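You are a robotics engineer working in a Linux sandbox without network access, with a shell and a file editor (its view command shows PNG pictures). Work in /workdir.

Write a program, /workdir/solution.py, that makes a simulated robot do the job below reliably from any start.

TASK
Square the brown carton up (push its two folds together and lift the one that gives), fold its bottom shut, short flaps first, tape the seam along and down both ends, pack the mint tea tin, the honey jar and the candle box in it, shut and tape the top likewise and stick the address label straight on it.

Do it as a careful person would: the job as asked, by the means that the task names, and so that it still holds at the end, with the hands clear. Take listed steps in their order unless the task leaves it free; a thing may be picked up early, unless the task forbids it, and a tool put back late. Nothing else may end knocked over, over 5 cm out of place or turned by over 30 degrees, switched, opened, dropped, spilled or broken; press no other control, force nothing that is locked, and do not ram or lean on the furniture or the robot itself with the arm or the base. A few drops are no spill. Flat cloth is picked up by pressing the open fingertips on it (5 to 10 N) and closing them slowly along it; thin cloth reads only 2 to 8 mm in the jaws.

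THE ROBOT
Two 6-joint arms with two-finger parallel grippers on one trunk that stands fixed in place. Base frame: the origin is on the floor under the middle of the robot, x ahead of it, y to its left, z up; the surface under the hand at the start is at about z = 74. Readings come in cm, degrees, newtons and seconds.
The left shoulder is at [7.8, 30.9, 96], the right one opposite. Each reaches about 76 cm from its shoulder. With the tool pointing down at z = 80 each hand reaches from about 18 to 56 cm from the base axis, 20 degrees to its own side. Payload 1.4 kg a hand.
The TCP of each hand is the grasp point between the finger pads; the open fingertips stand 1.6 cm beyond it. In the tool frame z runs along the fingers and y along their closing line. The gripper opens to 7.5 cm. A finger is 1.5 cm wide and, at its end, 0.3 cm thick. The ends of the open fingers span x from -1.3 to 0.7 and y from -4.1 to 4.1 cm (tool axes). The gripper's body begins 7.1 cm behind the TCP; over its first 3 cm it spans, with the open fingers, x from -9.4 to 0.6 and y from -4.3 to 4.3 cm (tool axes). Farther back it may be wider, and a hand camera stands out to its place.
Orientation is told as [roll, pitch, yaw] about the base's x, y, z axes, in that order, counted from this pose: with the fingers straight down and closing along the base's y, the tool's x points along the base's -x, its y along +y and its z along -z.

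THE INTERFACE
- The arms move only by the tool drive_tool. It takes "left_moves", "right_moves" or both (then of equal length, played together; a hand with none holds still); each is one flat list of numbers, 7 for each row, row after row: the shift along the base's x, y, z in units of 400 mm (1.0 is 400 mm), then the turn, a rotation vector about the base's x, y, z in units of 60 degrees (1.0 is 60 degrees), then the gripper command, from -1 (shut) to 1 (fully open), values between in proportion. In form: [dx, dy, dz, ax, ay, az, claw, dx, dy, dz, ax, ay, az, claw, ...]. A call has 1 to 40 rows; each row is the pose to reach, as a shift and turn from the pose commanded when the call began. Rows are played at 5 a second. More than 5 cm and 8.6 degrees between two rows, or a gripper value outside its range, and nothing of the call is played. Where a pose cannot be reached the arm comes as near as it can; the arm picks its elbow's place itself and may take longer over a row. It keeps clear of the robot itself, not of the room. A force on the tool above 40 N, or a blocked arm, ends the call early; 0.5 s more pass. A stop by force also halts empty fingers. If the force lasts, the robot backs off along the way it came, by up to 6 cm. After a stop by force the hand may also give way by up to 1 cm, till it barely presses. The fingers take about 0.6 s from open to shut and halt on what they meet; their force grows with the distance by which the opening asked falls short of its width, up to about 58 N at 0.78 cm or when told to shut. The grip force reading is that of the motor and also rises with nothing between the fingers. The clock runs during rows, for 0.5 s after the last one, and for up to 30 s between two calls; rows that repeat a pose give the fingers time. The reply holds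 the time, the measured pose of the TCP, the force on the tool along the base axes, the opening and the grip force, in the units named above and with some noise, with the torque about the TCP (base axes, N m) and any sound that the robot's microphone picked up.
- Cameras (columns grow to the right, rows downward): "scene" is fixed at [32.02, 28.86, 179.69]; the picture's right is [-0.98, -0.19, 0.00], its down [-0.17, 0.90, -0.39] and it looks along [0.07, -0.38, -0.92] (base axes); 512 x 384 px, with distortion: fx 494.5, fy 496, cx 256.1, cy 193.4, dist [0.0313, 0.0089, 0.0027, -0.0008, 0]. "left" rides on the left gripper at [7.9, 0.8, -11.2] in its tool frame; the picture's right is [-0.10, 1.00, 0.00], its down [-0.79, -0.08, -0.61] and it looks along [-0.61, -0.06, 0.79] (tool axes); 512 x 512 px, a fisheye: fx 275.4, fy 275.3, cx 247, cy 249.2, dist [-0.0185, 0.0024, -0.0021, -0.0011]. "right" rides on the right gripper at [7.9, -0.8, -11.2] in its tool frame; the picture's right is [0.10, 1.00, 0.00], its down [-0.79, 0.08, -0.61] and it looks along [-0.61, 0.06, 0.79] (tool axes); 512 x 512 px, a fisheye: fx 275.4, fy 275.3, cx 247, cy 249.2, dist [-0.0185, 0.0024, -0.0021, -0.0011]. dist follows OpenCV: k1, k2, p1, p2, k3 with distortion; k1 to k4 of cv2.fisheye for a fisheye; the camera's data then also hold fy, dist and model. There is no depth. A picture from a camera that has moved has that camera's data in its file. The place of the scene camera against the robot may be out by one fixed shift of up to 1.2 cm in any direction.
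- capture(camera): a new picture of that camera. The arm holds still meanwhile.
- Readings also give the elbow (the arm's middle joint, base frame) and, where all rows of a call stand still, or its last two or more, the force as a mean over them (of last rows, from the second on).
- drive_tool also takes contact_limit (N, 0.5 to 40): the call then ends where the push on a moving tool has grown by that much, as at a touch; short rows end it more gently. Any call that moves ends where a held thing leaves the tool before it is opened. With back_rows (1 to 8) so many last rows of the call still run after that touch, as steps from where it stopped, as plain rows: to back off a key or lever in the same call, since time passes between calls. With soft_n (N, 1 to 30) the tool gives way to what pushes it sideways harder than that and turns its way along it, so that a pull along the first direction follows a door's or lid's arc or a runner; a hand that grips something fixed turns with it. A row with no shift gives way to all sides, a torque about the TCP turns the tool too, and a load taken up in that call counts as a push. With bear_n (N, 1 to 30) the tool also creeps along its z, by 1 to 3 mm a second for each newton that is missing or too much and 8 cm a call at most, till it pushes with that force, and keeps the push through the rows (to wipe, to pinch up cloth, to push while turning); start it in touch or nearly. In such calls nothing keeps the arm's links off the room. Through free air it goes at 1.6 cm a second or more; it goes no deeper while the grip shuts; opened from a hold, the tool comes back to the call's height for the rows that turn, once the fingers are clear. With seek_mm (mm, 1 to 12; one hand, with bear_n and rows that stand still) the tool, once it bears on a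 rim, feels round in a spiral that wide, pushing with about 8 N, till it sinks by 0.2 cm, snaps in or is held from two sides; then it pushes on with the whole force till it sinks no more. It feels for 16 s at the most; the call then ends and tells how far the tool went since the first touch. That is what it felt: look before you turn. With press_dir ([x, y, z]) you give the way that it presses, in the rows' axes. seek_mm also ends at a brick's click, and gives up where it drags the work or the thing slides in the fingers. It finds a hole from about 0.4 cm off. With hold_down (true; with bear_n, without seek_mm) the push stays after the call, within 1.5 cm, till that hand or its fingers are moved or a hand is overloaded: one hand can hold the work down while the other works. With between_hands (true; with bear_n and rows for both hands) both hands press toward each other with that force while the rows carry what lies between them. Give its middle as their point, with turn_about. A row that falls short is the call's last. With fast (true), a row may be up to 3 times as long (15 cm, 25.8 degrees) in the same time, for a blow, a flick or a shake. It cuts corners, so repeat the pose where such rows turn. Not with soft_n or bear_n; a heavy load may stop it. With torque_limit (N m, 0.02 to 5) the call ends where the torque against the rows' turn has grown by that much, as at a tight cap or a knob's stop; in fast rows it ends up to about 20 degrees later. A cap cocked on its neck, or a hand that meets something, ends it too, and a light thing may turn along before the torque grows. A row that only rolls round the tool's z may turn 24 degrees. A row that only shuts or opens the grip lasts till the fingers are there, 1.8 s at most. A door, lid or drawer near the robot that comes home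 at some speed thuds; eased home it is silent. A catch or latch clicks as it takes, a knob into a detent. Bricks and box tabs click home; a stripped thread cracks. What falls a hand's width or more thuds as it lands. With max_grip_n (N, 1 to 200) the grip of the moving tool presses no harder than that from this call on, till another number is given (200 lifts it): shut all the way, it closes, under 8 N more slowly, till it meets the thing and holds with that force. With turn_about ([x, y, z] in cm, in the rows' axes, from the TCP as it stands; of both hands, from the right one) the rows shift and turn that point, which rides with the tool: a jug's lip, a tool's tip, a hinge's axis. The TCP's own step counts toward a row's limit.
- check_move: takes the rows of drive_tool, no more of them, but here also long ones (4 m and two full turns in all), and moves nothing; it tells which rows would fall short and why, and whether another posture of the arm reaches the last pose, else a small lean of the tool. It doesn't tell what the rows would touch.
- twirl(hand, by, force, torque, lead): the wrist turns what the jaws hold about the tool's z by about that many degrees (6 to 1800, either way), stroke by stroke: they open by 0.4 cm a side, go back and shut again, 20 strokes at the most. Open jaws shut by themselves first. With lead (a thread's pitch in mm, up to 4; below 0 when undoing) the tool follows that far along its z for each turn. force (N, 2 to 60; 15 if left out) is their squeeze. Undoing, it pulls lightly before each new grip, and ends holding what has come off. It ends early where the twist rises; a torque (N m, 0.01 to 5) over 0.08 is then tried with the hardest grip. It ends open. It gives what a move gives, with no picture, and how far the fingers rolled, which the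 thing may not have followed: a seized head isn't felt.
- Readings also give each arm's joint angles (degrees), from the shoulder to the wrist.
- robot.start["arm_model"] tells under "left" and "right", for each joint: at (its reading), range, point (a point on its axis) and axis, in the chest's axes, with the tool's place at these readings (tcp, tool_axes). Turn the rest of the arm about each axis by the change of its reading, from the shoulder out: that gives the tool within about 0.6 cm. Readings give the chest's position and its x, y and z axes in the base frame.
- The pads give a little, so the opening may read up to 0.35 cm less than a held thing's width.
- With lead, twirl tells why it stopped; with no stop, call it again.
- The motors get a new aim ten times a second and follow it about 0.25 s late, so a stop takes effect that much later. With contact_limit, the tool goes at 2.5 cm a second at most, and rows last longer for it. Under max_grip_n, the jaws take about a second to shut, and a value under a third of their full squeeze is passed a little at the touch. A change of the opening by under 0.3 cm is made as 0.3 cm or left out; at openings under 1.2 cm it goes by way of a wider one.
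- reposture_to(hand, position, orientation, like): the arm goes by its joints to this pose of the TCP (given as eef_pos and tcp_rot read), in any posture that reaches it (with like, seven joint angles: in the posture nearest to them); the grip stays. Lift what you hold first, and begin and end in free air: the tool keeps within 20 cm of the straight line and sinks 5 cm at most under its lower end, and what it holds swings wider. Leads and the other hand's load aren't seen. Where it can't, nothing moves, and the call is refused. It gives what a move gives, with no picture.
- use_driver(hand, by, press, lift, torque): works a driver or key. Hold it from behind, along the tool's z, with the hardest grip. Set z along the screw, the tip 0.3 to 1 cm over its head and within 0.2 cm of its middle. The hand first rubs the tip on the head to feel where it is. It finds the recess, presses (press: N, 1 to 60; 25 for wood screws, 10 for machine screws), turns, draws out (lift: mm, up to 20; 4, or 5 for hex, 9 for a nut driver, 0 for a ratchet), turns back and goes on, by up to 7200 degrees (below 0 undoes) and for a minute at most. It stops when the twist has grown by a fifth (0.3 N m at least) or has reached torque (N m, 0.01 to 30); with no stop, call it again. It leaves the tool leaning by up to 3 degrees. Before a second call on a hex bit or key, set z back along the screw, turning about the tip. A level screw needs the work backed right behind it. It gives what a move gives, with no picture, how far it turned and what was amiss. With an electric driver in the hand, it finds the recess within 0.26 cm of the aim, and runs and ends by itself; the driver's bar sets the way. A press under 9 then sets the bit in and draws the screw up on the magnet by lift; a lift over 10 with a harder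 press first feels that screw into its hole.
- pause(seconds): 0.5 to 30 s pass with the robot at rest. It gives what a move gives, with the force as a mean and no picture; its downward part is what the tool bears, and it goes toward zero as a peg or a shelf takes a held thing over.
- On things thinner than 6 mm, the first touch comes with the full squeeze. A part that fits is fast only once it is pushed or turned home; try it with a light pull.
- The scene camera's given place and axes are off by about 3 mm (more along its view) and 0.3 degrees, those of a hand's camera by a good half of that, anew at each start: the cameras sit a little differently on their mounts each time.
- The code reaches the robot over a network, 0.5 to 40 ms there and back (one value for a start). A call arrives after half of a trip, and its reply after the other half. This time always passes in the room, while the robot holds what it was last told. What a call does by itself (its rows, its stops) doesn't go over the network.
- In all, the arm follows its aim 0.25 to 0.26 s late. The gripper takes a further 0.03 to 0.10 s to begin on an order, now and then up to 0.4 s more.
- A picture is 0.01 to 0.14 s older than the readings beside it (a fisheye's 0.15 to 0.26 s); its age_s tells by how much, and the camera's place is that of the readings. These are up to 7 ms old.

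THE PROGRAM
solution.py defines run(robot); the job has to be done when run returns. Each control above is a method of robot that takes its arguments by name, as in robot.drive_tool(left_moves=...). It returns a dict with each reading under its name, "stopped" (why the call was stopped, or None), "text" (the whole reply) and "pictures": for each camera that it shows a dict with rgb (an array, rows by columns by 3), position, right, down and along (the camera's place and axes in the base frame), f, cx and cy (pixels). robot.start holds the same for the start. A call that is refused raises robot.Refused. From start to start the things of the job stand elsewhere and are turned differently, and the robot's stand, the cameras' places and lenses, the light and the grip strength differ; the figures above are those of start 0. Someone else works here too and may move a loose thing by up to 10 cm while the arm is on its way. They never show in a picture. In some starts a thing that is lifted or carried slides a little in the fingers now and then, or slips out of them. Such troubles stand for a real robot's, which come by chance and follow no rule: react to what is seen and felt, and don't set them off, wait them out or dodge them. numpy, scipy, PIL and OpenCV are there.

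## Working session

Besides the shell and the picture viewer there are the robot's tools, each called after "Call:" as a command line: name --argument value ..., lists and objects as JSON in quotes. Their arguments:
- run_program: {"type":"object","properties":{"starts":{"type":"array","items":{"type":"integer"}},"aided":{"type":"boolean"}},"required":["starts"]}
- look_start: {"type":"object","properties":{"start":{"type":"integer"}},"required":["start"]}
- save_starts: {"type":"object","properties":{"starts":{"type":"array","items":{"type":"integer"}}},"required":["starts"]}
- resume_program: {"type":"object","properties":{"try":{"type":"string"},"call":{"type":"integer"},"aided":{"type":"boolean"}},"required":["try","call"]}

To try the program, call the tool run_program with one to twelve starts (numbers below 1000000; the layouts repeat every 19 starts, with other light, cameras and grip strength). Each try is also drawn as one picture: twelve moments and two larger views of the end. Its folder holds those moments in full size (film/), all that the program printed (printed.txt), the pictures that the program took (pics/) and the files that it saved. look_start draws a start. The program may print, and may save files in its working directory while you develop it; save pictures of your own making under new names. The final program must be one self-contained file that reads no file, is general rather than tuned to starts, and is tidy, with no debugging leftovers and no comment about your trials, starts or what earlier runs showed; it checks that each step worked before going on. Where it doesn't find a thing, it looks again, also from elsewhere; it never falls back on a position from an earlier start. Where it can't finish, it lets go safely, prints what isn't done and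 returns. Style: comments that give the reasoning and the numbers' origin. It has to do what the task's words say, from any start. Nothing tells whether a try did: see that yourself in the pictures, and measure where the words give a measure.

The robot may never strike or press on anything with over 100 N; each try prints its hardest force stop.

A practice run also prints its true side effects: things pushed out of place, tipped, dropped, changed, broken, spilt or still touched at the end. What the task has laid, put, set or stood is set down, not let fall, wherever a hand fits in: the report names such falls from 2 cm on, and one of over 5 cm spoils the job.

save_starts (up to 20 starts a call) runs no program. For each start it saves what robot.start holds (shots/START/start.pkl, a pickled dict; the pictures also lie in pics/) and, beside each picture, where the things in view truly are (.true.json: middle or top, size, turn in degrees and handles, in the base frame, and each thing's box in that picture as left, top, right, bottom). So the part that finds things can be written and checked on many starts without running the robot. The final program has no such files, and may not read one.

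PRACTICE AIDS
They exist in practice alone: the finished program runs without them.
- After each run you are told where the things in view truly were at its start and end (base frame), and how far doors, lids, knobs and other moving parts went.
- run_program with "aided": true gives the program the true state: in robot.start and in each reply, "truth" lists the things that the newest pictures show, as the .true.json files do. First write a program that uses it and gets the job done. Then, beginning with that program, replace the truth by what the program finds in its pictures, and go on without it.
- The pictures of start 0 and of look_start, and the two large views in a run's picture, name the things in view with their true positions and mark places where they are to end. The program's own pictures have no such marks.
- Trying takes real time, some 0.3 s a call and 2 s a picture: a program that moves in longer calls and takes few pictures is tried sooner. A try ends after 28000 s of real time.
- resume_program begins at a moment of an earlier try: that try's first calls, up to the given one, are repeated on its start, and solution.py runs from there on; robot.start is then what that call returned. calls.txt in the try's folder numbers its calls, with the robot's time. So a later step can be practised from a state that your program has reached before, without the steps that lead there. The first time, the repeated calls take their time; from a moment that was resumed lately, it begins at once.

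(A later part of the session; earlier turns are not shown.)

View /workdir/v/a.png

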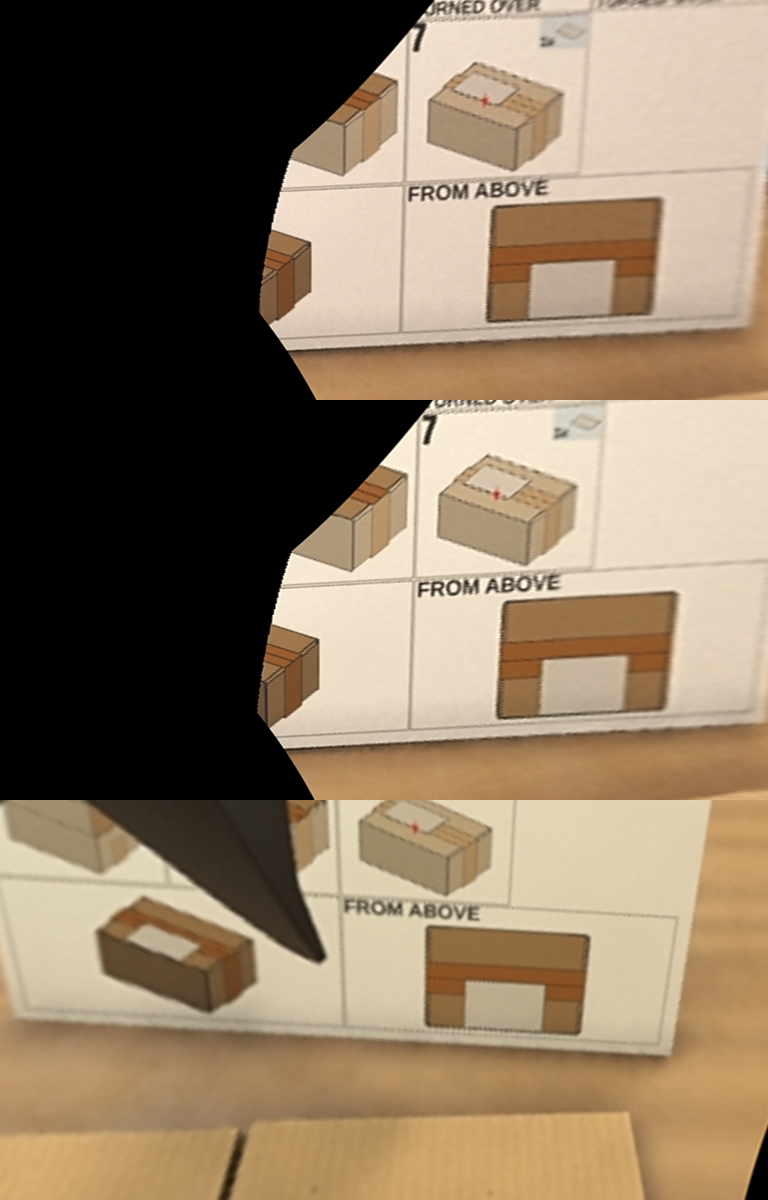

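```bash
cd /workdir && ls && wc -l src/*.py && cat src/kin.py && cat src/bot.py
```

```text
cal.py
dry.py
fitf.py
fitm.py
last.sh
lay.py
mont.py
over.py
pics
runs
short.sh
shots
solution.py
src
start0
t.py
v
zoom.py
   29 src/base0.py
  155 src/bot.py
   46 src/cam.py
  228 src/dev.py
   15 src/exp.py
  162 src/geo.py
   75 src/kin.py
   70 src/kin_old.py
  780 total
import math
import numpy as np
from scipy.spatial.transform import Rotation as Rot

R_DOWN = np.diag([-1.0, 1.0, -1.0])
def V(*a): return np.array(a, float)
def rpy(r, p, y):
    return Rot.from_euler('xyz', [r, p, y], degrees=True).as_matrix() @ R_DOWN
def to_rpy(R):
    return Rot.from_matrix(R @ R_DOWN.T).as_euler('xyz', degrees=True)
def unit(v):
    v = np.asarray(v, float); return v / np.linalg.norm(v)
def rot(axis, deg):
    x, y, z = unit(axis); a = math.radians(deg); c, s = math.cos(a), math.sin(a); C = 1 - c
    return np.array([[c + x*x*C, x*y*C - z*s, x*z*C + y*s], [y*x*C + z*s, c + y*y*C, y*z*C - x*s], [z*x*C - y*s, z*y*C + x*s, c + z*z*C]])
def rotvec(R): return Rot.from_matrix(R).as_rotvec(degrees=True)
def from_rotvec(w): return Rot.from_rotvec(w, degrees=True).as_matrix()
def frame(z, x):
    z = unit(z); x = np.asarray(x, float); x = unit(x - z * (x @ z))
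    return np.column_stack([x, np.cross(z, x), z])
X, Y, Z = np.eye(3)
SIDE = {'left': 1, 'right': -1}
L1, L2, BEND, L3 = 26.4, 25.22, 13.76, 7.41
WRIST = V(-4.395, 0, -16.6)
QMIN = V(-148, -88, 2, -88, 2, -118); QMAX = V(173, 118, 175, 88, 178, 118)

def turns(axis, a):
    """Rotation matrices about one of the base axes (0, 1, 2) for an array of angles in radians."""
    R = np.zeros(np.shape(a) + (3, 3)); i, j = (axis + 1) % 3, (axis + 2) % 3
    R[..., axis, axis] = 1; R[..., i, i] = R[..., j, j] = np.cos(a); R[..., j, i] = np.sin(a); R[..., i, j] = -np.sin(a)
    return R

def fk(h, q, full=False):
    s = SIDE[h]; q = np.radians(q)
    A = turns(2, -s * q[..., 0]); e, n = A[..., 0], A[..., 1]
    d = lambda a: e * np.sin(a)[..., None] + Z * np.cos(a)[..., None]
    base = V(6, 30 * s, 96) + 0 * e; p2 = base + 2 * e
    p3 = p2 + L1 * d(q[..., 1]); p4 = p3 + L2 * d(q[..., 1] + q[..., 2] - math.radians(BEND))
    a = q[..., 1:4].sum(-1); w = p4 + L3 * d(a)
    B = A @ turns(1, a)
    R = B @ turns(0, -s * (q[..., 4] - np.pi / 2)) @ turns(2, -s * q[..., 5])
    p = w - R @ WRIST
    if full:
        return p, R, [base, p2, p3, p4, w, w], [-s * Z, n, n, n, -s * B[..., 0], -s * R[..., 2]]
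    return p, R

def ik(h, p, R):
    """joint angles and the margin to the nearest limit (negative: out of reach)"""
    s = SIDE[h]; dot = lambda u, v: (u * v).sum(-1)
    b = p + R @ WRIST - V(6, 30 * s, 96)
    az = np.arctan2(b[..., 1], b[..., 0]); A = turns(2, az); e, n = A[..., 0], A[..., 1]
    z = R[..., 2]; a = (np.arctan2(dot(z, e), z[..., 2]) + 0.5) % (2 * np.pi) - 0.5
    q5 = np.pi / 2 + s * np.arcsin(np.clip(dot(z, n), -1, 1))
    a5 = (A @ turns(1, a))[..., 0]
    q6 = s * np.arctan2(dot(a5, R[..., 1]), dot(a5, R[..., 0]))
    r = np.hypot(b[..., 0], b[..., 1]) - 2 - L3 * np.sin(a); hh = b[..., 2] - L3 * np.cos(a)
    D = np.hypot(r, hh); el = np.arccos(np.clip((D * D - L1 * L1 - L2 * L2) / (2 * L1 * L2), -1, 1))
    q2 = np.arctan2(r, hh) - np.arctan2(L2 * np.sin(el), L1 + L2 * np.cos(el)); q3 = el + math.radians(BEND)
    q = np.degrees(np.stack([-s * az, q2, q3, a - q2 - q3, q5, q6], -1))
    return q, np.minimum(np.minimum(q - QMIN, QMAX - q).min(-1), (L1 + L2 - 0.6 - D) * 5)

def jac(h, q):
    p, R, pts, ax = fk(h, q, True)
    return np.array([np.r_[np.cross(a, p - c), a] for c, a in zip(pts, ax)]).T

def grav(h, q):
    p, R, pts, ax = fk(h, q, True)
    e = np.cross(ax[1], Z)
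    ms = [(1.2, (pts[1] + pts[2]) / 2), (1.0, (pts[2] + pts[3]) / 2), (0.45, pts[3]), (0.35, pts[4]), (0.75, pts[4] + R @ V(0.5, 0, 6))]
    return sum(m * 0.098 * ((c - pts[1]) @ e) for m, c in ms)

def weight(h, q):
    p, R, pts, ax = fk(h, q, True)
    ms = [(1.2, (pts[1] + pts[2]) / 2), (1.0, (pts[2] + pts[3]) / 2), (0.45, pts[3]), (0.35, pts[4]), (0.75, pts[4] + R @ V(0.5, 0, 6))]
    return V(*[sum(0.098 * m * (ax[j][0] * (pts[j] - c)[1] + ax[j][1] * (c - pts[j])[0]) for m, c in ms[max(j - 1, 0):]) for j in range(6)])
import math, pickle, time
import numpy as np
from kin import *
from cam import Cam
np.set_printoptions(precision=2, suppress=True, linewidth=200)
HANDS = ('left', 'right')
KP = V(80, 80, 80, 10, 10, 10)
class Unreachable(Exception): pass
class Stopped(Exception): pass

class Arm:
    def __init__(s, h, reply):
        s.h = h; s.off = np.zeros(6); s.t = np.zeros(3); s.bias = V(0, 0, -0.2, 0, 0, 0)
        s.read(reply); s.sync(); s.g = s.gap; s.load = None
    def read(s, r):
        s.rp, s.rR = V(*r[s.h + '_eef_pos']), rpy(*r[s.h + '_tcp_rot'])
        s.q = (ik(s.h, s.rp, s.rR)[0] + np.delete(r[s.h + '_joint angles'], 2)) / 2
        s.gap, s.squeeze, s.force = r[s.h + '_finger_gap'], r[s.h + '_grasp_force'], V(*r[s.h + '_force'])
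    def sync(s):
        s.cmd = (s.rp, s.rR); s.aim = s.q.copy(); s.dirs = np.zeros(6)
    def pose_of(s, q):
        p, R = fk(s.h, q + s.off); return p + s.t, R
    def solve(s, p, R):
        q, m = ik(s.h, p - s.t, R); q = q - s.off
        return q, np.minimum(m + 20, s.margin(q))
    def margin(s, q):
        return np.minimum(np.minimum(q + np.minimum(s.off, 0) - QMIN, QMAX - q - np.maximum(s.off, 0)).min(-1) - 1.5, q[..., 2] + min(0, s.off[2]) - 34)
    @property
    def pose(s): return s.pose_of(s.q)
    @property
    def goal(s): return s.pose_of(s.aim)
    def give(s, q, F):
        J = jac(s.h, q + s.off); J[:3] /= 100
        return np.degrees(J.T @ np.r_[F, np.zeros(6 - len(F))] / KP)
    def carry(s, q):
        if getattr(s, 'load', None) is None: return 0
        w, c = s.load
        return s.give(q, np.r_[Z * w, np.cross(s.pose_of(q)[1] @ c / 100, Z * w)])
    def friction(s, q): return V(0.3, 0.25, 0.3, 0.5, 0.58, 0.55) + V(0, 0.11, 0.11, 0.4, 1.2, 0) * abs(weight(s.h, q))

def interp(a, b, step=3.0, rstep=6.0, n=None):
    (p0, R0), (p1, R1) = a, b
    w = rotvec(R1 @ R0.T)
    n = n or max(1, math.ceil(max(np.linalg.norm(p1 - p0) / step, np.linalg.norm(w) / rstep)))
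    return [(p0 + (p1 - p0) * i / n, from_rotvec(w * i / n) @ R0) for i in range(1, n + 1)]

class Bot:
    def __init__(s, robot):
        s.r = robot; s.last = robot.start; s.n = 0; s.log = []; s.pics = []
        s.arm = {h: Arm(h, robot.start) for h in HANDS}
        s.truth = {t['name']: t for t in robot.start.get('truth', [])}
    def __getstate__(s):
        d = dict(s.__dict__); d['r'] = None; d['log'] = []; d['pics'] = []; d['last'] = {k: v for k, v in s.last.items() if k != 'pictures'}; return d
    def capture(s, cam):
        r = s.r.capture(camera=cam); s.n += 1
        s.truth = {t['name'].replace('brown carton ', ''): t for t in r.get('truth', [])}
        c = Cam(r['pictures'][cam])
        if cam in HANDS:
            a = s.arm[cam]; p, R = a.pose
            c.mount = (a.rR.T @ (c.p - a.rp), a.rR.T @ c.R); c.q = a.q.copy(); c.gap = a.gap
            c.p, c.R = p + R @ c.mount[0], R @ c.mount[1]
        c.name = cam; c.n = s.n; c.truth = s.truth; c.hands = {h: (s.arm[h].pose, s.arm[h].gap, s.arm[h].q + s.arm[h].off) for h in HANDS}
        s.pics.append(c)
        return c
    def play(s, rows, tag='', **kw):
        """rows: {hand: [(q, gap)]} in reading joint angles"""
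        n = max(len(v) for v in rows.values()); cmds = {}
        for h, v in rows.items():
            a = s.arm[h]; v = v + v[-1:] * (n - len(v)); out = []; prev = a.aim; dirs = a.dirs.copy()
            for q, g, F in v:
                d = q - prev
                dirs = np.clip(dirs + d / 0.1, -1, 1)
                lead = dirs * a.friction(q) + a.bias + (0 if F is None else a.give(q, F)) + a.carry(q)
                out.append((fk(h, np.clip(q + lead, QMIN + 0.3, QMAX - 0.3)), g, q, dirs)); prev = q
            cmds[h] = out
        # split steps that the friction lead made too long
        seq = []; prev = {h: s.arm[h].cmd for h in rows}
        for i in range(n):
            k = max(len(interp(prev[h], cmds[h][i][0], 4.9, 8.4)) for h in rows)
            sub = {h: interp(prev[h], cmds[h][i][0], n=k) for h in rows}
            seq += [{h: (sub[h][j],) + cmds[h][i][1:] for h in rows} for j in range(k)]
            prev = {h: cmds[h][i][0] for h in rows}
        for i in range(0, len(seq), 40):
            part = seq[i:i + 40]; args = {}
            for h in rows:
                p0, R0 = s.arm[h].cmd
                args[h + '_moves'] = [float(x) for r in part for x in np.r_[(r[h][0][0] - p0) / 40, rotvec(r[h][0][1] @ R0.T) / 60, np.clip(r[h][1] / 3.75 - 1, -1, 1)]]
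            s.last = s.r.drive_tool(**args, **kw); s.n += 1
            s.truth = {t['name'].replace('brown carton ', ''): t for t in s.last.get('truth', [])}
            for h in HANDS: s.arm[h].read(s.last)
            for h in rows:
                a = s.arm[h]; a.cmd, a.g, a.aim, a.dirs = part[-1][h]
                (p, R), (pg, Rg) = a.pose, a.goal
                s.log.append((h, a.q.copy(), ik(h, *a.cmd)[0], a.force, V(*s.last[h + '_torque'])))
                f = lambda v, d=1: ' '.join(f'{x:.{d}f}' for x in v)
                print(f"[{s.n}] {tag} {h[0]} {f(pg)} e {f(p - pg)} r {f(rotvec(R @ Rg.T), 0)} F {f(a.force, 0)}" + (f" gap {a.gap}" if abs(a.gap - a.g) > 0.15 else ''))
            extra = [l for l in s.last['text'].split('\n') if not l.startswith(('clock', 'left_', 'right_', 'chest', 'left joints', 'right joints'))]
            if extra or s.last['stopped']: print('   !!', s.last['stopped'], extra)
            if s.last['stopped'] or any('out of reach' in l for l in extra):
                for h in rows: s.arm[h].sync()
                raise Stopped(s.last['stopped'] or 'out of reach')
    def rows(s, h, poses, g=None, F=None):
        a = s.arm[h]; out = []
        for i, (p, R) in enumerate(poses):
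            q, m = a.solve(p, R)
            if m < 0: raise Unreachable(f'{h} cannot reach {p} {to_rpy(R)} q={q}')
            out.append((q, a.g if g is None else g, F))
        return out
    def through(s, h, poses, g=None, step=3.0, rstep=6.0, start=None, F=None):
        prev = start or s.arm[h].goal; out = []
        for p in poses: out += interp(prev, p, step, rstep); prev = p
        return s.rows(h, out, g, F)
    def swing(s, h, p, R, g=None):
        a = s.arm[h]; q1 = s.rows(h, [(V(*p), R)])[0][0]; q0 = a.aim
        ps = [fk(h, q0 + (q1 - q0) * t) for t in np.linspace(0, 1, 11)]
        n = max(len(interp(u, v, 0.4, 0.75)) for u, v in zip(ps, ps[1:]))
        return [(q0 + (q1 - q0) * i / n, a.g if g is None else g, None) for i in range(1, n + 1)]
    def go(s, h, p=None, R=None, g=None, step=3.0, rstep=6.0, hold=0, **kw):
        p0, R0 = s.arm[h].goal
        v = s.through(h, [(p0 if p is None else V(*p), R0 if R is None else R)], g, step, rstep)
        s.play({h: v + v[-1:] * hold}, **kw)
    def jgo(s, h, p, R, g=None, hold=0, **kw):
        v = s.swing(h, p, R, g); s.play({h: v + v[-1:] * hold}, **kw)
    def angles(s):
        sh = lambda k: ''.join(w[0].upper() if w == 'back' else w[0] for w in k.split()[:2])
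        T = s.truth; out = [f"{sh(k)}={t['now']:.0f}" for k, t in sorted(T.items(), key=lambda k: k[0].split()[1:]) if 'now' in t and 'flap' in k and abs(t['now']) > 1.5]
        for k in ('left wall', 'right wall', 'back wall'):
            if k in T: s.th = T[k]['now'] if k[0] != 'b' else 180 - T[k]['now']; out.append(f'th={s.th:.0f}'); break
        if 'brown carton' in T: t = T['brown carton']; out += [t['centre'], t['yaw'], t['tilt']]
        print('    ', *out)
    def mark(s, name, **extra):
        pickle.dump((s, extra), open(f'state_{name}.pkl', 'wb')); print('MARK', name, 'call', s.n)
    def save(s): s.mark('end'); pickle.dump(s.pics, open('pics.pkl', 'wb')); pickle.dump(s.log, open('log.pkl', 'wb'))
def resume(robot, run, name):
    b, extra = pickle.load(open(f'/workdir/runs/{run}/state_{name}.pkl', 'rb')); b.r = robot
    return b, extra
def dev18(b):
    b.arm['right'].off = V(0.13, -1.08, 0.48, 10.61, -2.74, -1.46); b.arm['right'].t = V(3.95, -0.9, -1.1)
    b.arm['left'].off = V(0.09, -0.03, 1.58, 1.1, 1.2, -3.2); b.arm['left'].t = V(0.77, -0.74, 0.46)
def tip(p, R, off=(-0.3, 0, 1.6)): return V(*p) - R @ V(*off), R
ROLLER = V(14.15, -5.05, 0)
def gun_pose(P, s, el, hp=V(-5.5, -1.7, -0.6)):
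    hd = math.cos(math.radians(el)) * s + math.sin(math.radians(el)) * Z
    u = -hd; w = np.cross(Z, s); G = np.column_stack([u, np.cross(w, u), w])
    return P + G @ (hp - ROLLER), G @ R_DOWN @ rot(Z, 180)
def look_pose(b, h, eye, target, rolls=range(0, 360, 15), down=12):
    Rc = np.column_stack([[-0.1 * SIDE[h], 1, 0], [-0.79, -0.08 * SIDE[h], -0.61], [-0.61, -0.06 * SIDE[h], 0.79]]); u, _, vt = np.linalg.svd(Rc); Rc = u @ vt
    Rc = Rc @ rot(X, down)
    best = (-1e9,)
    for r in rolls:
        R = frame(V(*target) - V(*eye), Z + 0.01 * X) @ rot(Z, r) @ Rc.T; p = V(*eye) - R @ V(7.9, 0.8 * SIDE[h], -11.2)
        m = b.arm[h].solve(p, R)[1]
        low = min((p + R @ c)[2] for c in (V(0, 0, 2), V(-9.5, 5, -4.3), V(-9.5, -5, -4.3)))
        if low > 81 and m > best[0]: best = (m, p, R)
    return best[1:]
```

```bash
cd /workdir && cat src/geo.py && cat src/cam.py
```

```text
from kin import *
TABLE = 74.0
TIP = V(-0.3, 0, 1.6)
LEN, WID, HGT, FLAP, CARD = 22.4, 15.4, 9.6, 7.5, 0.35

def box(c, size, R=np.eye(3)):
    return V(*c), np.asarray(R, float), V(*size) / 2
def bar(a, b, width):
    return box((a + b) / 2, (width, width, np.linalg.norm(b - a) + width / 2), frame(b - a, V(0.01, 0.02, 1)))
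def box_distance(P, boxes):
    d = np.full(P.shape[:-1], 99.0, np.float32); P = P.astype(np.float32)
    for c, R, h in boxes:
        o = np.abs(P @ R.astype(np.float32) - (c @ R).astype(np.float32)) - h.astype(np.float32)
        m = np.maximum(np.maximum(o[..., 0], o[..., 1]), o[..., 2]); o = np.maximum(o, 0)
        d = np.minimum(d, np.where(m > 0, np.sqrt(np.einsum('...i,...i', o, o)), m))
    return d

def hand_balls(h, gap):
    """(x, y, z, radius) in the tool frame"""
    out = []; g = gap / 2
    for back in (0, 1, 2, 3.2, 4.5, 5.9):
        thick, wide = 0.3 + 0.39 * back, 1.1 + 1.45 * back
        out += [(x, s * (g + thick), 1.6 - back, 0) for x in np.linspace(0.3, 0.3 - wide, 2 + int(back * 0.5)) for s in (-1, 1)]
        r, ys = (0.9 * thick, [0]) if gap < 1 else (thick / 2, [-g - thick / 2, g + thick / 2])
        out += [(x, y, 1.6 - back, r) for x in np.linspace(0.3 - r, 0.3 - wide + 1.8 * r, 3) for y in ys if back]
    w = max(4.4, g + 2.7)
    out += [(x, y, z, 0.8) for x in np.linspace(-8.7, -0.3, 5) for z, u in ((-5.3, w - 0.8), (-7.5, 3.5)) for y in np.linspace(-u, u, 5)]
    out += [(-4.4, 0, z, 3.0) for z in (-10, -12.5, -15, -17.5)]
    out += [(8.6, 0.8 * SIDE[h], -12.1, 1.9), (5.2, 0.5 * SIDE[h], -12, 1.1), (2, 0.3 * SIDE[h], -11.6, 1.1)]
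    return np.array(out)

def carton_boxes(C, R, upper=(0, 0), lower=(0, 0)):
    """R: length, width, tube axis; flap angles (short, long)"""
    out = []
    for k, (half, span) in enumerate(((LEN / 2, WID), (WID / 2, LEN))):
        for s in (-1, 1):
            n, t, u = s * R[:, k], R[:, 1 - k], R[:, 2]
            out.append(box(C + n * half, (CARD, span + CARD, HGT), np.column_stack([n, t, u])))
            for e, ang in ((1, upper[k]), (-1, lower[k])):
                a = math.radians(ang); d = e * u * math.cos(a) - n * math.sin(a)
                out.append(box(C + n * half + e * u * HGT / 2 + d * FLAP / 2, (CARD, span, FLAP), np.column_stack([np.cross(t, d), t, d])))
    return out

def knee(j, ax):
    d = j[3] - j[2]; c, s = math.cos(math.radians(BEND)), math.sin(math.radians(BEND))
    return j[3] - (d * c + np.cross(ax[1], d) * s) * c

def arm_boxes(a, q, gap):
    p, R, j, ax = fk(a.h, q + a.off, True); p = p + a.t; j = [x + a.t for x in j]; k = knee(j, ax)
    T = lambda c, size: box(p + R @ V(*c), size, R)
    return [T((-1.5, 0, 0.1), (4, gap + 2, 3)), T((-3.5, 0, -3), (8, gap + 5, 3)), T((-4.5, 0, -6.4), (10, max(10, gap + 5.7), 4)), T((-4.4, 0, -14), (6, 6, 12)),
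            T((6.5, 0.8 * SIDE[a.h], -11.7), (8, 4.5, 4.5)), bar(j[3], j[4], 6.5), bar(k, j[3], 7), box((j[2] + k) / 2, (10, 10, 15), frame(k - j[2], ax[1])), bar(j[1], j[2], 7.5)]

def clearance(a, q, gap, things, work=(), near=0.2, fingers=True):
    """Least distance for each posture in q. Near the fingertips less is asked of the distance to `work`."""
    q = np.atleast_2d(q); p, R, j, ax = fk(a.h, q + a.off, True); k = knee(j, ax)
    B = hand_balls(a.h, gap)
    if getattr(a, 'held', None) is not None: B = np.vstack([B, a.held])
    P = p[:, None] + B[:, :3] @ R.transpose(0, 2, 1)
    L = np.stack([j[3] * t + j[4] * (1 - t) for t in (0.4, 1)] + [k * t + j[3] * (1 - t) for t in (0.17, 0.34, 0.5, 0.67, 0.84)] + [j[1] * t + j[2] * (1 - t) for t in (0.2, 0.4, 0.6)] + [j[2], k], 1)
    P = np.concatenate([P, L], 1) + a.t; r = np.r_[B[:, 3], np.full(L.shape[1] - 2, 4.2), 6, 6]
    d = box_distance(P, things) - r
    if len(work):
        far = np.hypot(np.hypot(B[:, 0] - TIP[0], np.abs(B[:, 1]) - gap / 2), B[:, 2] - TIP[2]); far = np.r_[far, np.full(L.shape[1], 30)]
        w = box_distance(P, work) - r + 0.3 * (far < 3)
        d = np.minimum(d, np.where(far < 1.5, 9, w * np.maximum(1, 10 / np.maximum(far, 1))))
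    p, R = fk(a.h, q); B = B[-7:] if getattr(a, 'held', None) is None else hand_balls(a.h, gap)[-7:]
    own = box_distance(p[:, None] + B[:, :3] @ R.transpose(0, 2, 1), [box((0, 0, 84), (31.6, 90, 8.4))]) - B[:, 3] - 1
    return np.minimum(d.min(1), own.min(1))

GRID = np.array([rot(Z, az) @ rot(Y, -lean) @ rot(Z, roll - az) @ R_DOWN for lean in range(0, 100, 10)
                 for az in np.arange(0, 360, 360 / max(1, round(30 * math.sin(math.radians(lean))))) for roll in range(0, 360, 15)])

def best_turn(a, points, gap, things, work=(), prefer=None, cands=None, at=TIP, refine=True):
    """The tool orientation in which the point `at` of the tool can visit all the points."""
    points = np.array(points)
    def score(Rs, keep):
        q, m = a.solve(points[None] - (Rs @ at)[:, None], Rs[:, None]); m = m.min(1)
        s = np.minimum(m / 6, 2) + (0 if prefer is None else prefer(Rs)); s[m < 1] = -99
        ok = np.argsort(-s)[:keep]; ok = ok[s[ok] > -99]
        if not len(ok): return -99, None, 0, 0
        each = lambda v, i: v[i] if len(v) and isinstance(v[0], list) else v
        c = np.min([clearance(a, q[ok, i], gap, each(things, i), each(work, i)) for i in range(len(points))], 0)
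        tot = s[ok] + 3 * np.minimum(c, 2); i = tot.argmax()
        return tot[i], Rs[ok[i]], m[ok[i]], c[i]
    best = score(GRID if cands is None else np.array(cands), 900)
    if best[1] is not None and cands is None and refine:
        rng = np.random.default_rng(0)
        for sd in (5, 2.5): best = max(best, score(from_rotvec(rng.normal(0, sd, (80, 3))) @ best[1], 80), key=lambda b: b[0])
    return best

def joint_line(h, q0, q1, step=2.5, rstep=5.0):
    p, R = fk(h, q0 + np.linspace(0, 1, 9)[:, None] * (q1 - q0))
    ang = np.degrees(np.arccos(np.clip((np.einsum('nij,nij->n', R[1:], R[:-1]) - 1) / 2, -1, 1)))
    n = max(1, math.ceil(8 * max(np.linalg.norm(np.diff(p, axis=0), axis=1).max() / step, ang.max() / rstep)))
    return q0 + np.arange(1, n + 1)[:, None] / n * (q1 - q0)

def find_path(a, q0, q1, gap, things, want=2.0):
    ends = clearance(a, np.array([q0, q1]), gap, things)
    def free(u, v):
        Q = joint_line(a.h, u, v, 1.5, 4); p = fk(a.h, Q)[0]
        need = np.minimum.reduce([np.full(len(Q), want)] + [e - 0.25 + 0.15 * np.linalg.norm(p - fk(a.h, x)[0], axis=1) for e, x in zip(ends, (q0, q1))])
        return (clearance(a, Q, gap, things) >= need).all()
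    if free(q0, q1): return [q1]
    rng = np.random.default_rng(1); first, last = [], []
    for i in range(400):
        t = rng.choice([0, 1, rng.random()]); p, R = fk(a.h, q0 + (q1 - q0) * t); spread = 1 + i / 40
        v, m = ik(a.h, p + rng.normal(0, 3, 3) * spread + Z * rng.uniform(3, 12) - R[:, 2] * rng.uniform(0, 8), from_rotvec(rng.normal(0, 6 * spread, 3)) @ R)
        if m < 0 or a.margin(v) < 3 or v[4] < 12 or v[4] > 168 or clearance(a, v, gap, things)[0] < want: continue
        f, l = free(q0, v), free(v, q1)
        if f and l: return [v, q1]
        if f:
            for u in last[-6:]:
                if free(v, u): return [v, u, q1]
            first.append(v)
        if l:
            for u in first[-6:]:
                if free(u, v): return [u, v, q1]
            last.append(v)
    return None

def track(a, points, gap, things, work=(), prefer=None, at=TIP, stiff=1.0, cands=GRID):
    """One tool orientation for each point, changing smoothly (shortest path over a grid of orientations)."""
    each = lambda v, i: v[i] if len(v) and isinstance(v[0], list) else v
    layers = []
    for i, P in enumerate(points):
        q, m = a.solve(P - cands @ at, cands); ok = np.flatnonzero(m > 1)
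        if not len(ok): return None, 0, 0
        q, m = q[ok], m[ok]; c = clearance(a, q, gap, each(things, i), each(work, i))
        loss = np.maximum(2 - m / 6, 0) ** 2 + 9 * np.maximum(2 - c, 0) ** 2 - (0 if prefer is None else prefer(cands[ok]))
        keep = np.argsort(loss)[:700]; ok, q, m, c, loss = ok[keep], q[keep], m[keep], c[keep], loss[keep]; back = None
        if layers:
            _, q0, _, _, l0, _ = layers[-1]
            step = l0[None] + stiff * ((q * q).sum(1)[:, None] + (q0 * q0).sum(1)[None] - 2 * q @ q0.T) / 900
            back = step.argmin(1); loss = loss + step.min(1)
        layers.append((ok, q, m, c, loss, back))
    k = layers[-1][4].argmin(); out = []
    for ok, q, m, c, loss, back in layers[::-1]:
        out.append((cands[ok[k]], m[k], c[k])); k = None if back is None else back[k]
    Rs, ms, cs = zip(*out[::-1])
    return list(Rs), min(ms), min(cs)

def thread(a, stages, stiff=1.0, keep=500):
    """stages: (positions, orientations, bonus, gap, things, work), each with its candidate poses. Picks one of each."""
    layers = []
    for P, R, bonus, gap, things, work in stages:
        q, m = a.solve(P, R); loss = np.maximum(2 - m / 6, 0) ** 2 - bonus; loss[m < 1] = 999
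        ok = np.argsort(loss)[:2 * keep]; ok = ok[loss[ok] < 999]
        if not len(ok): return None, 0, 0, 999
        c = clearance(a, q[ok], gap, things, work); loss = loss[ok] + 9 * np.maximum(2 - c, 0) ** 2
        i = np.argsort(loss)[:keep]; ok, c, loss = ok[i], c[i], loss[i]; q, m, back = q[ok], m[ok], None
        if layers:
            _, q0, _, _, l0, _ = layers[-1]
            step = l0[None] + stiff * ((q * q).sum(1)[:, None] + (q0 * q0).sum(1)[None] - 2 * q @ q0.T) / 900
            back = step.argmin(1); loss = loss + step.min(1)
        layers.append((ok, q, m, c, loss, back))
    k = layers[-1][4].argmin(); total = layers[-1][4][k]; out = []
    for ok, q, m, c, loss, back in layers[::-1]:
        out.append((ok[k], m[k], c[k])); k = None if back is None else back[k]
    ks, ms, cs = zip(*out[::-1])
    return list(ks), min(ms), min(cs), total
def grid(*axes): return np.stack(np.meshgrid(*axes, indexing='ij'), -1).reshape(-1, len(axes)).astype(float)
import numpy as np, cv2, json
from kin import *
class Cam:
    def __init__(s, d):
        s.rgb = d.get('rgb'); s.p = np.array(d['position'], float)
        R = np.column_stack([d['right'], d['down'], d['along']]); u, _, vt = np.linalg.svd(R); s.R = u @ vt
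        s.f = V(d['f'], d.get('fy', d['f'])); s.c = V(d['cx'], d['cy']); s.k = np.array(d.get('dist', [0] * 5), float); s.fish = d.get('model') == 'fisheye'
    def project(s, P):
        c = (np.asarray(P, float) - s.p) @ s.R; k = s.k
        if s.fish:
            r = np.hypot(c[..., 0], c[..., 1]) + 1e-12; t = np.arctan2(r, c[..., 2]); t2 = t * t
            d = t * (1 + t2 * (k[0] + t2 * (k[1] + t2 * (k[2] + t2 * k[3]))))
            return c[..., :2] * (d / r)[..., None] * s.f + s.c
        x, y = c[..., 0] / c[..., 2], c[..., 1] / c[..., 2]; r2 = x * x + y * y
        g = 1 + r2 * (k[0] + r2 * (k[1] + r2 * k[4]))
        return np.stack([x * g + 2 * k[2] * x * y + k[3] * (r2 + 2 * x * x), y * g + k[2] * (r2 + 2 * y * y) + 2 * k[3] * x * y], -1) * s.f + s.c
    def rays(s, uv):
        m = (np.asarray(uv, float) - s.c) / s.f; k = s.k
        if s.fish:
            d = np.hypot(m[..., 0], m[..., 1]) + 1e-12; t = d.copy()
            for _ in range(8):
                t2 = t * t; t = d / (1 + t2 * (k[0] + t2 * (k[1] + t2 * (k[2] + t2 * k[3]))))
            c = np.concatenate([m * (np.sin(t) / d)[..., None], np.cos(t)[..., None]], -1)
        else:
            x, y = m[..., 0].copy(), m[..., 1].copy()
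            for _ in range(8):
                r2 = x * x + y * y; g = 1 + r2 * (k[0] + r2 * (k[1] + r2 * k[4]))
                x, y = (m[..., 0] - 2 * k[2] * x * y - k[3] * (r2 + 2 * x * x)) / g, (m[..., 1] - k[2] * (r2 + 2 * y * y) - 2 * k[3] * x * y) / g
            c = np.stack([x, y, np.ones_like(x)], -1); c /= np.linalg.norm(c, axis=-1, keepdims=True)
        return c @ s.R.T
    def on_plane(s, uv, z):
        d = s.rays(uv); return s.p + d * ((z - s.p[2]) / d[..., 2])[..., None]
    def sample(s, P, img=None):
        uv = s.project(P).astype(np.float32)
        return cv2.remap(s.rgb if img is None else img, uv[..., 0], uv[..., 1], cv2.INTER_CUBIC)
def load(path):
    d = json.load(open(path[:-4] + '.json')); d['rgb'] = cv2.imread(path)[..., ::-1].copy(); return Cam(d)
def topview(c, x0, x1, y0, y1, z, res, grid=5):
    xs = np.arange(x1, x0, -res); ys = np.arange(y1, y0, -res)
    P = np.stack(np.broadcast_arrays(xs[:, None], ys[None, :], z), -1); im = c.sample(P).copy()
    if grid:
        for x in np.arange(np.ceil(x0 / grid) * grid, x1, grid):
            r = int(round((x1 - x) / res)); im[min(r,len(xs)-1), ::3] = (0, 255, 255); cv2.putText(im, f'{x:g}', (0, r), 0, 0.4, (0, 255, 0))
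        for y in np.arange(np.ceil(y0 / grid) * grid, y1, grid):
            r = int(round((y1 - y) / res)); im[::3, min(r,len(ys)-1)] = (0, 255, 255); cv2.putText(im, f'{y:g}', (r, 10), 0, 0.4, (0, 255, 0))
    return im
```

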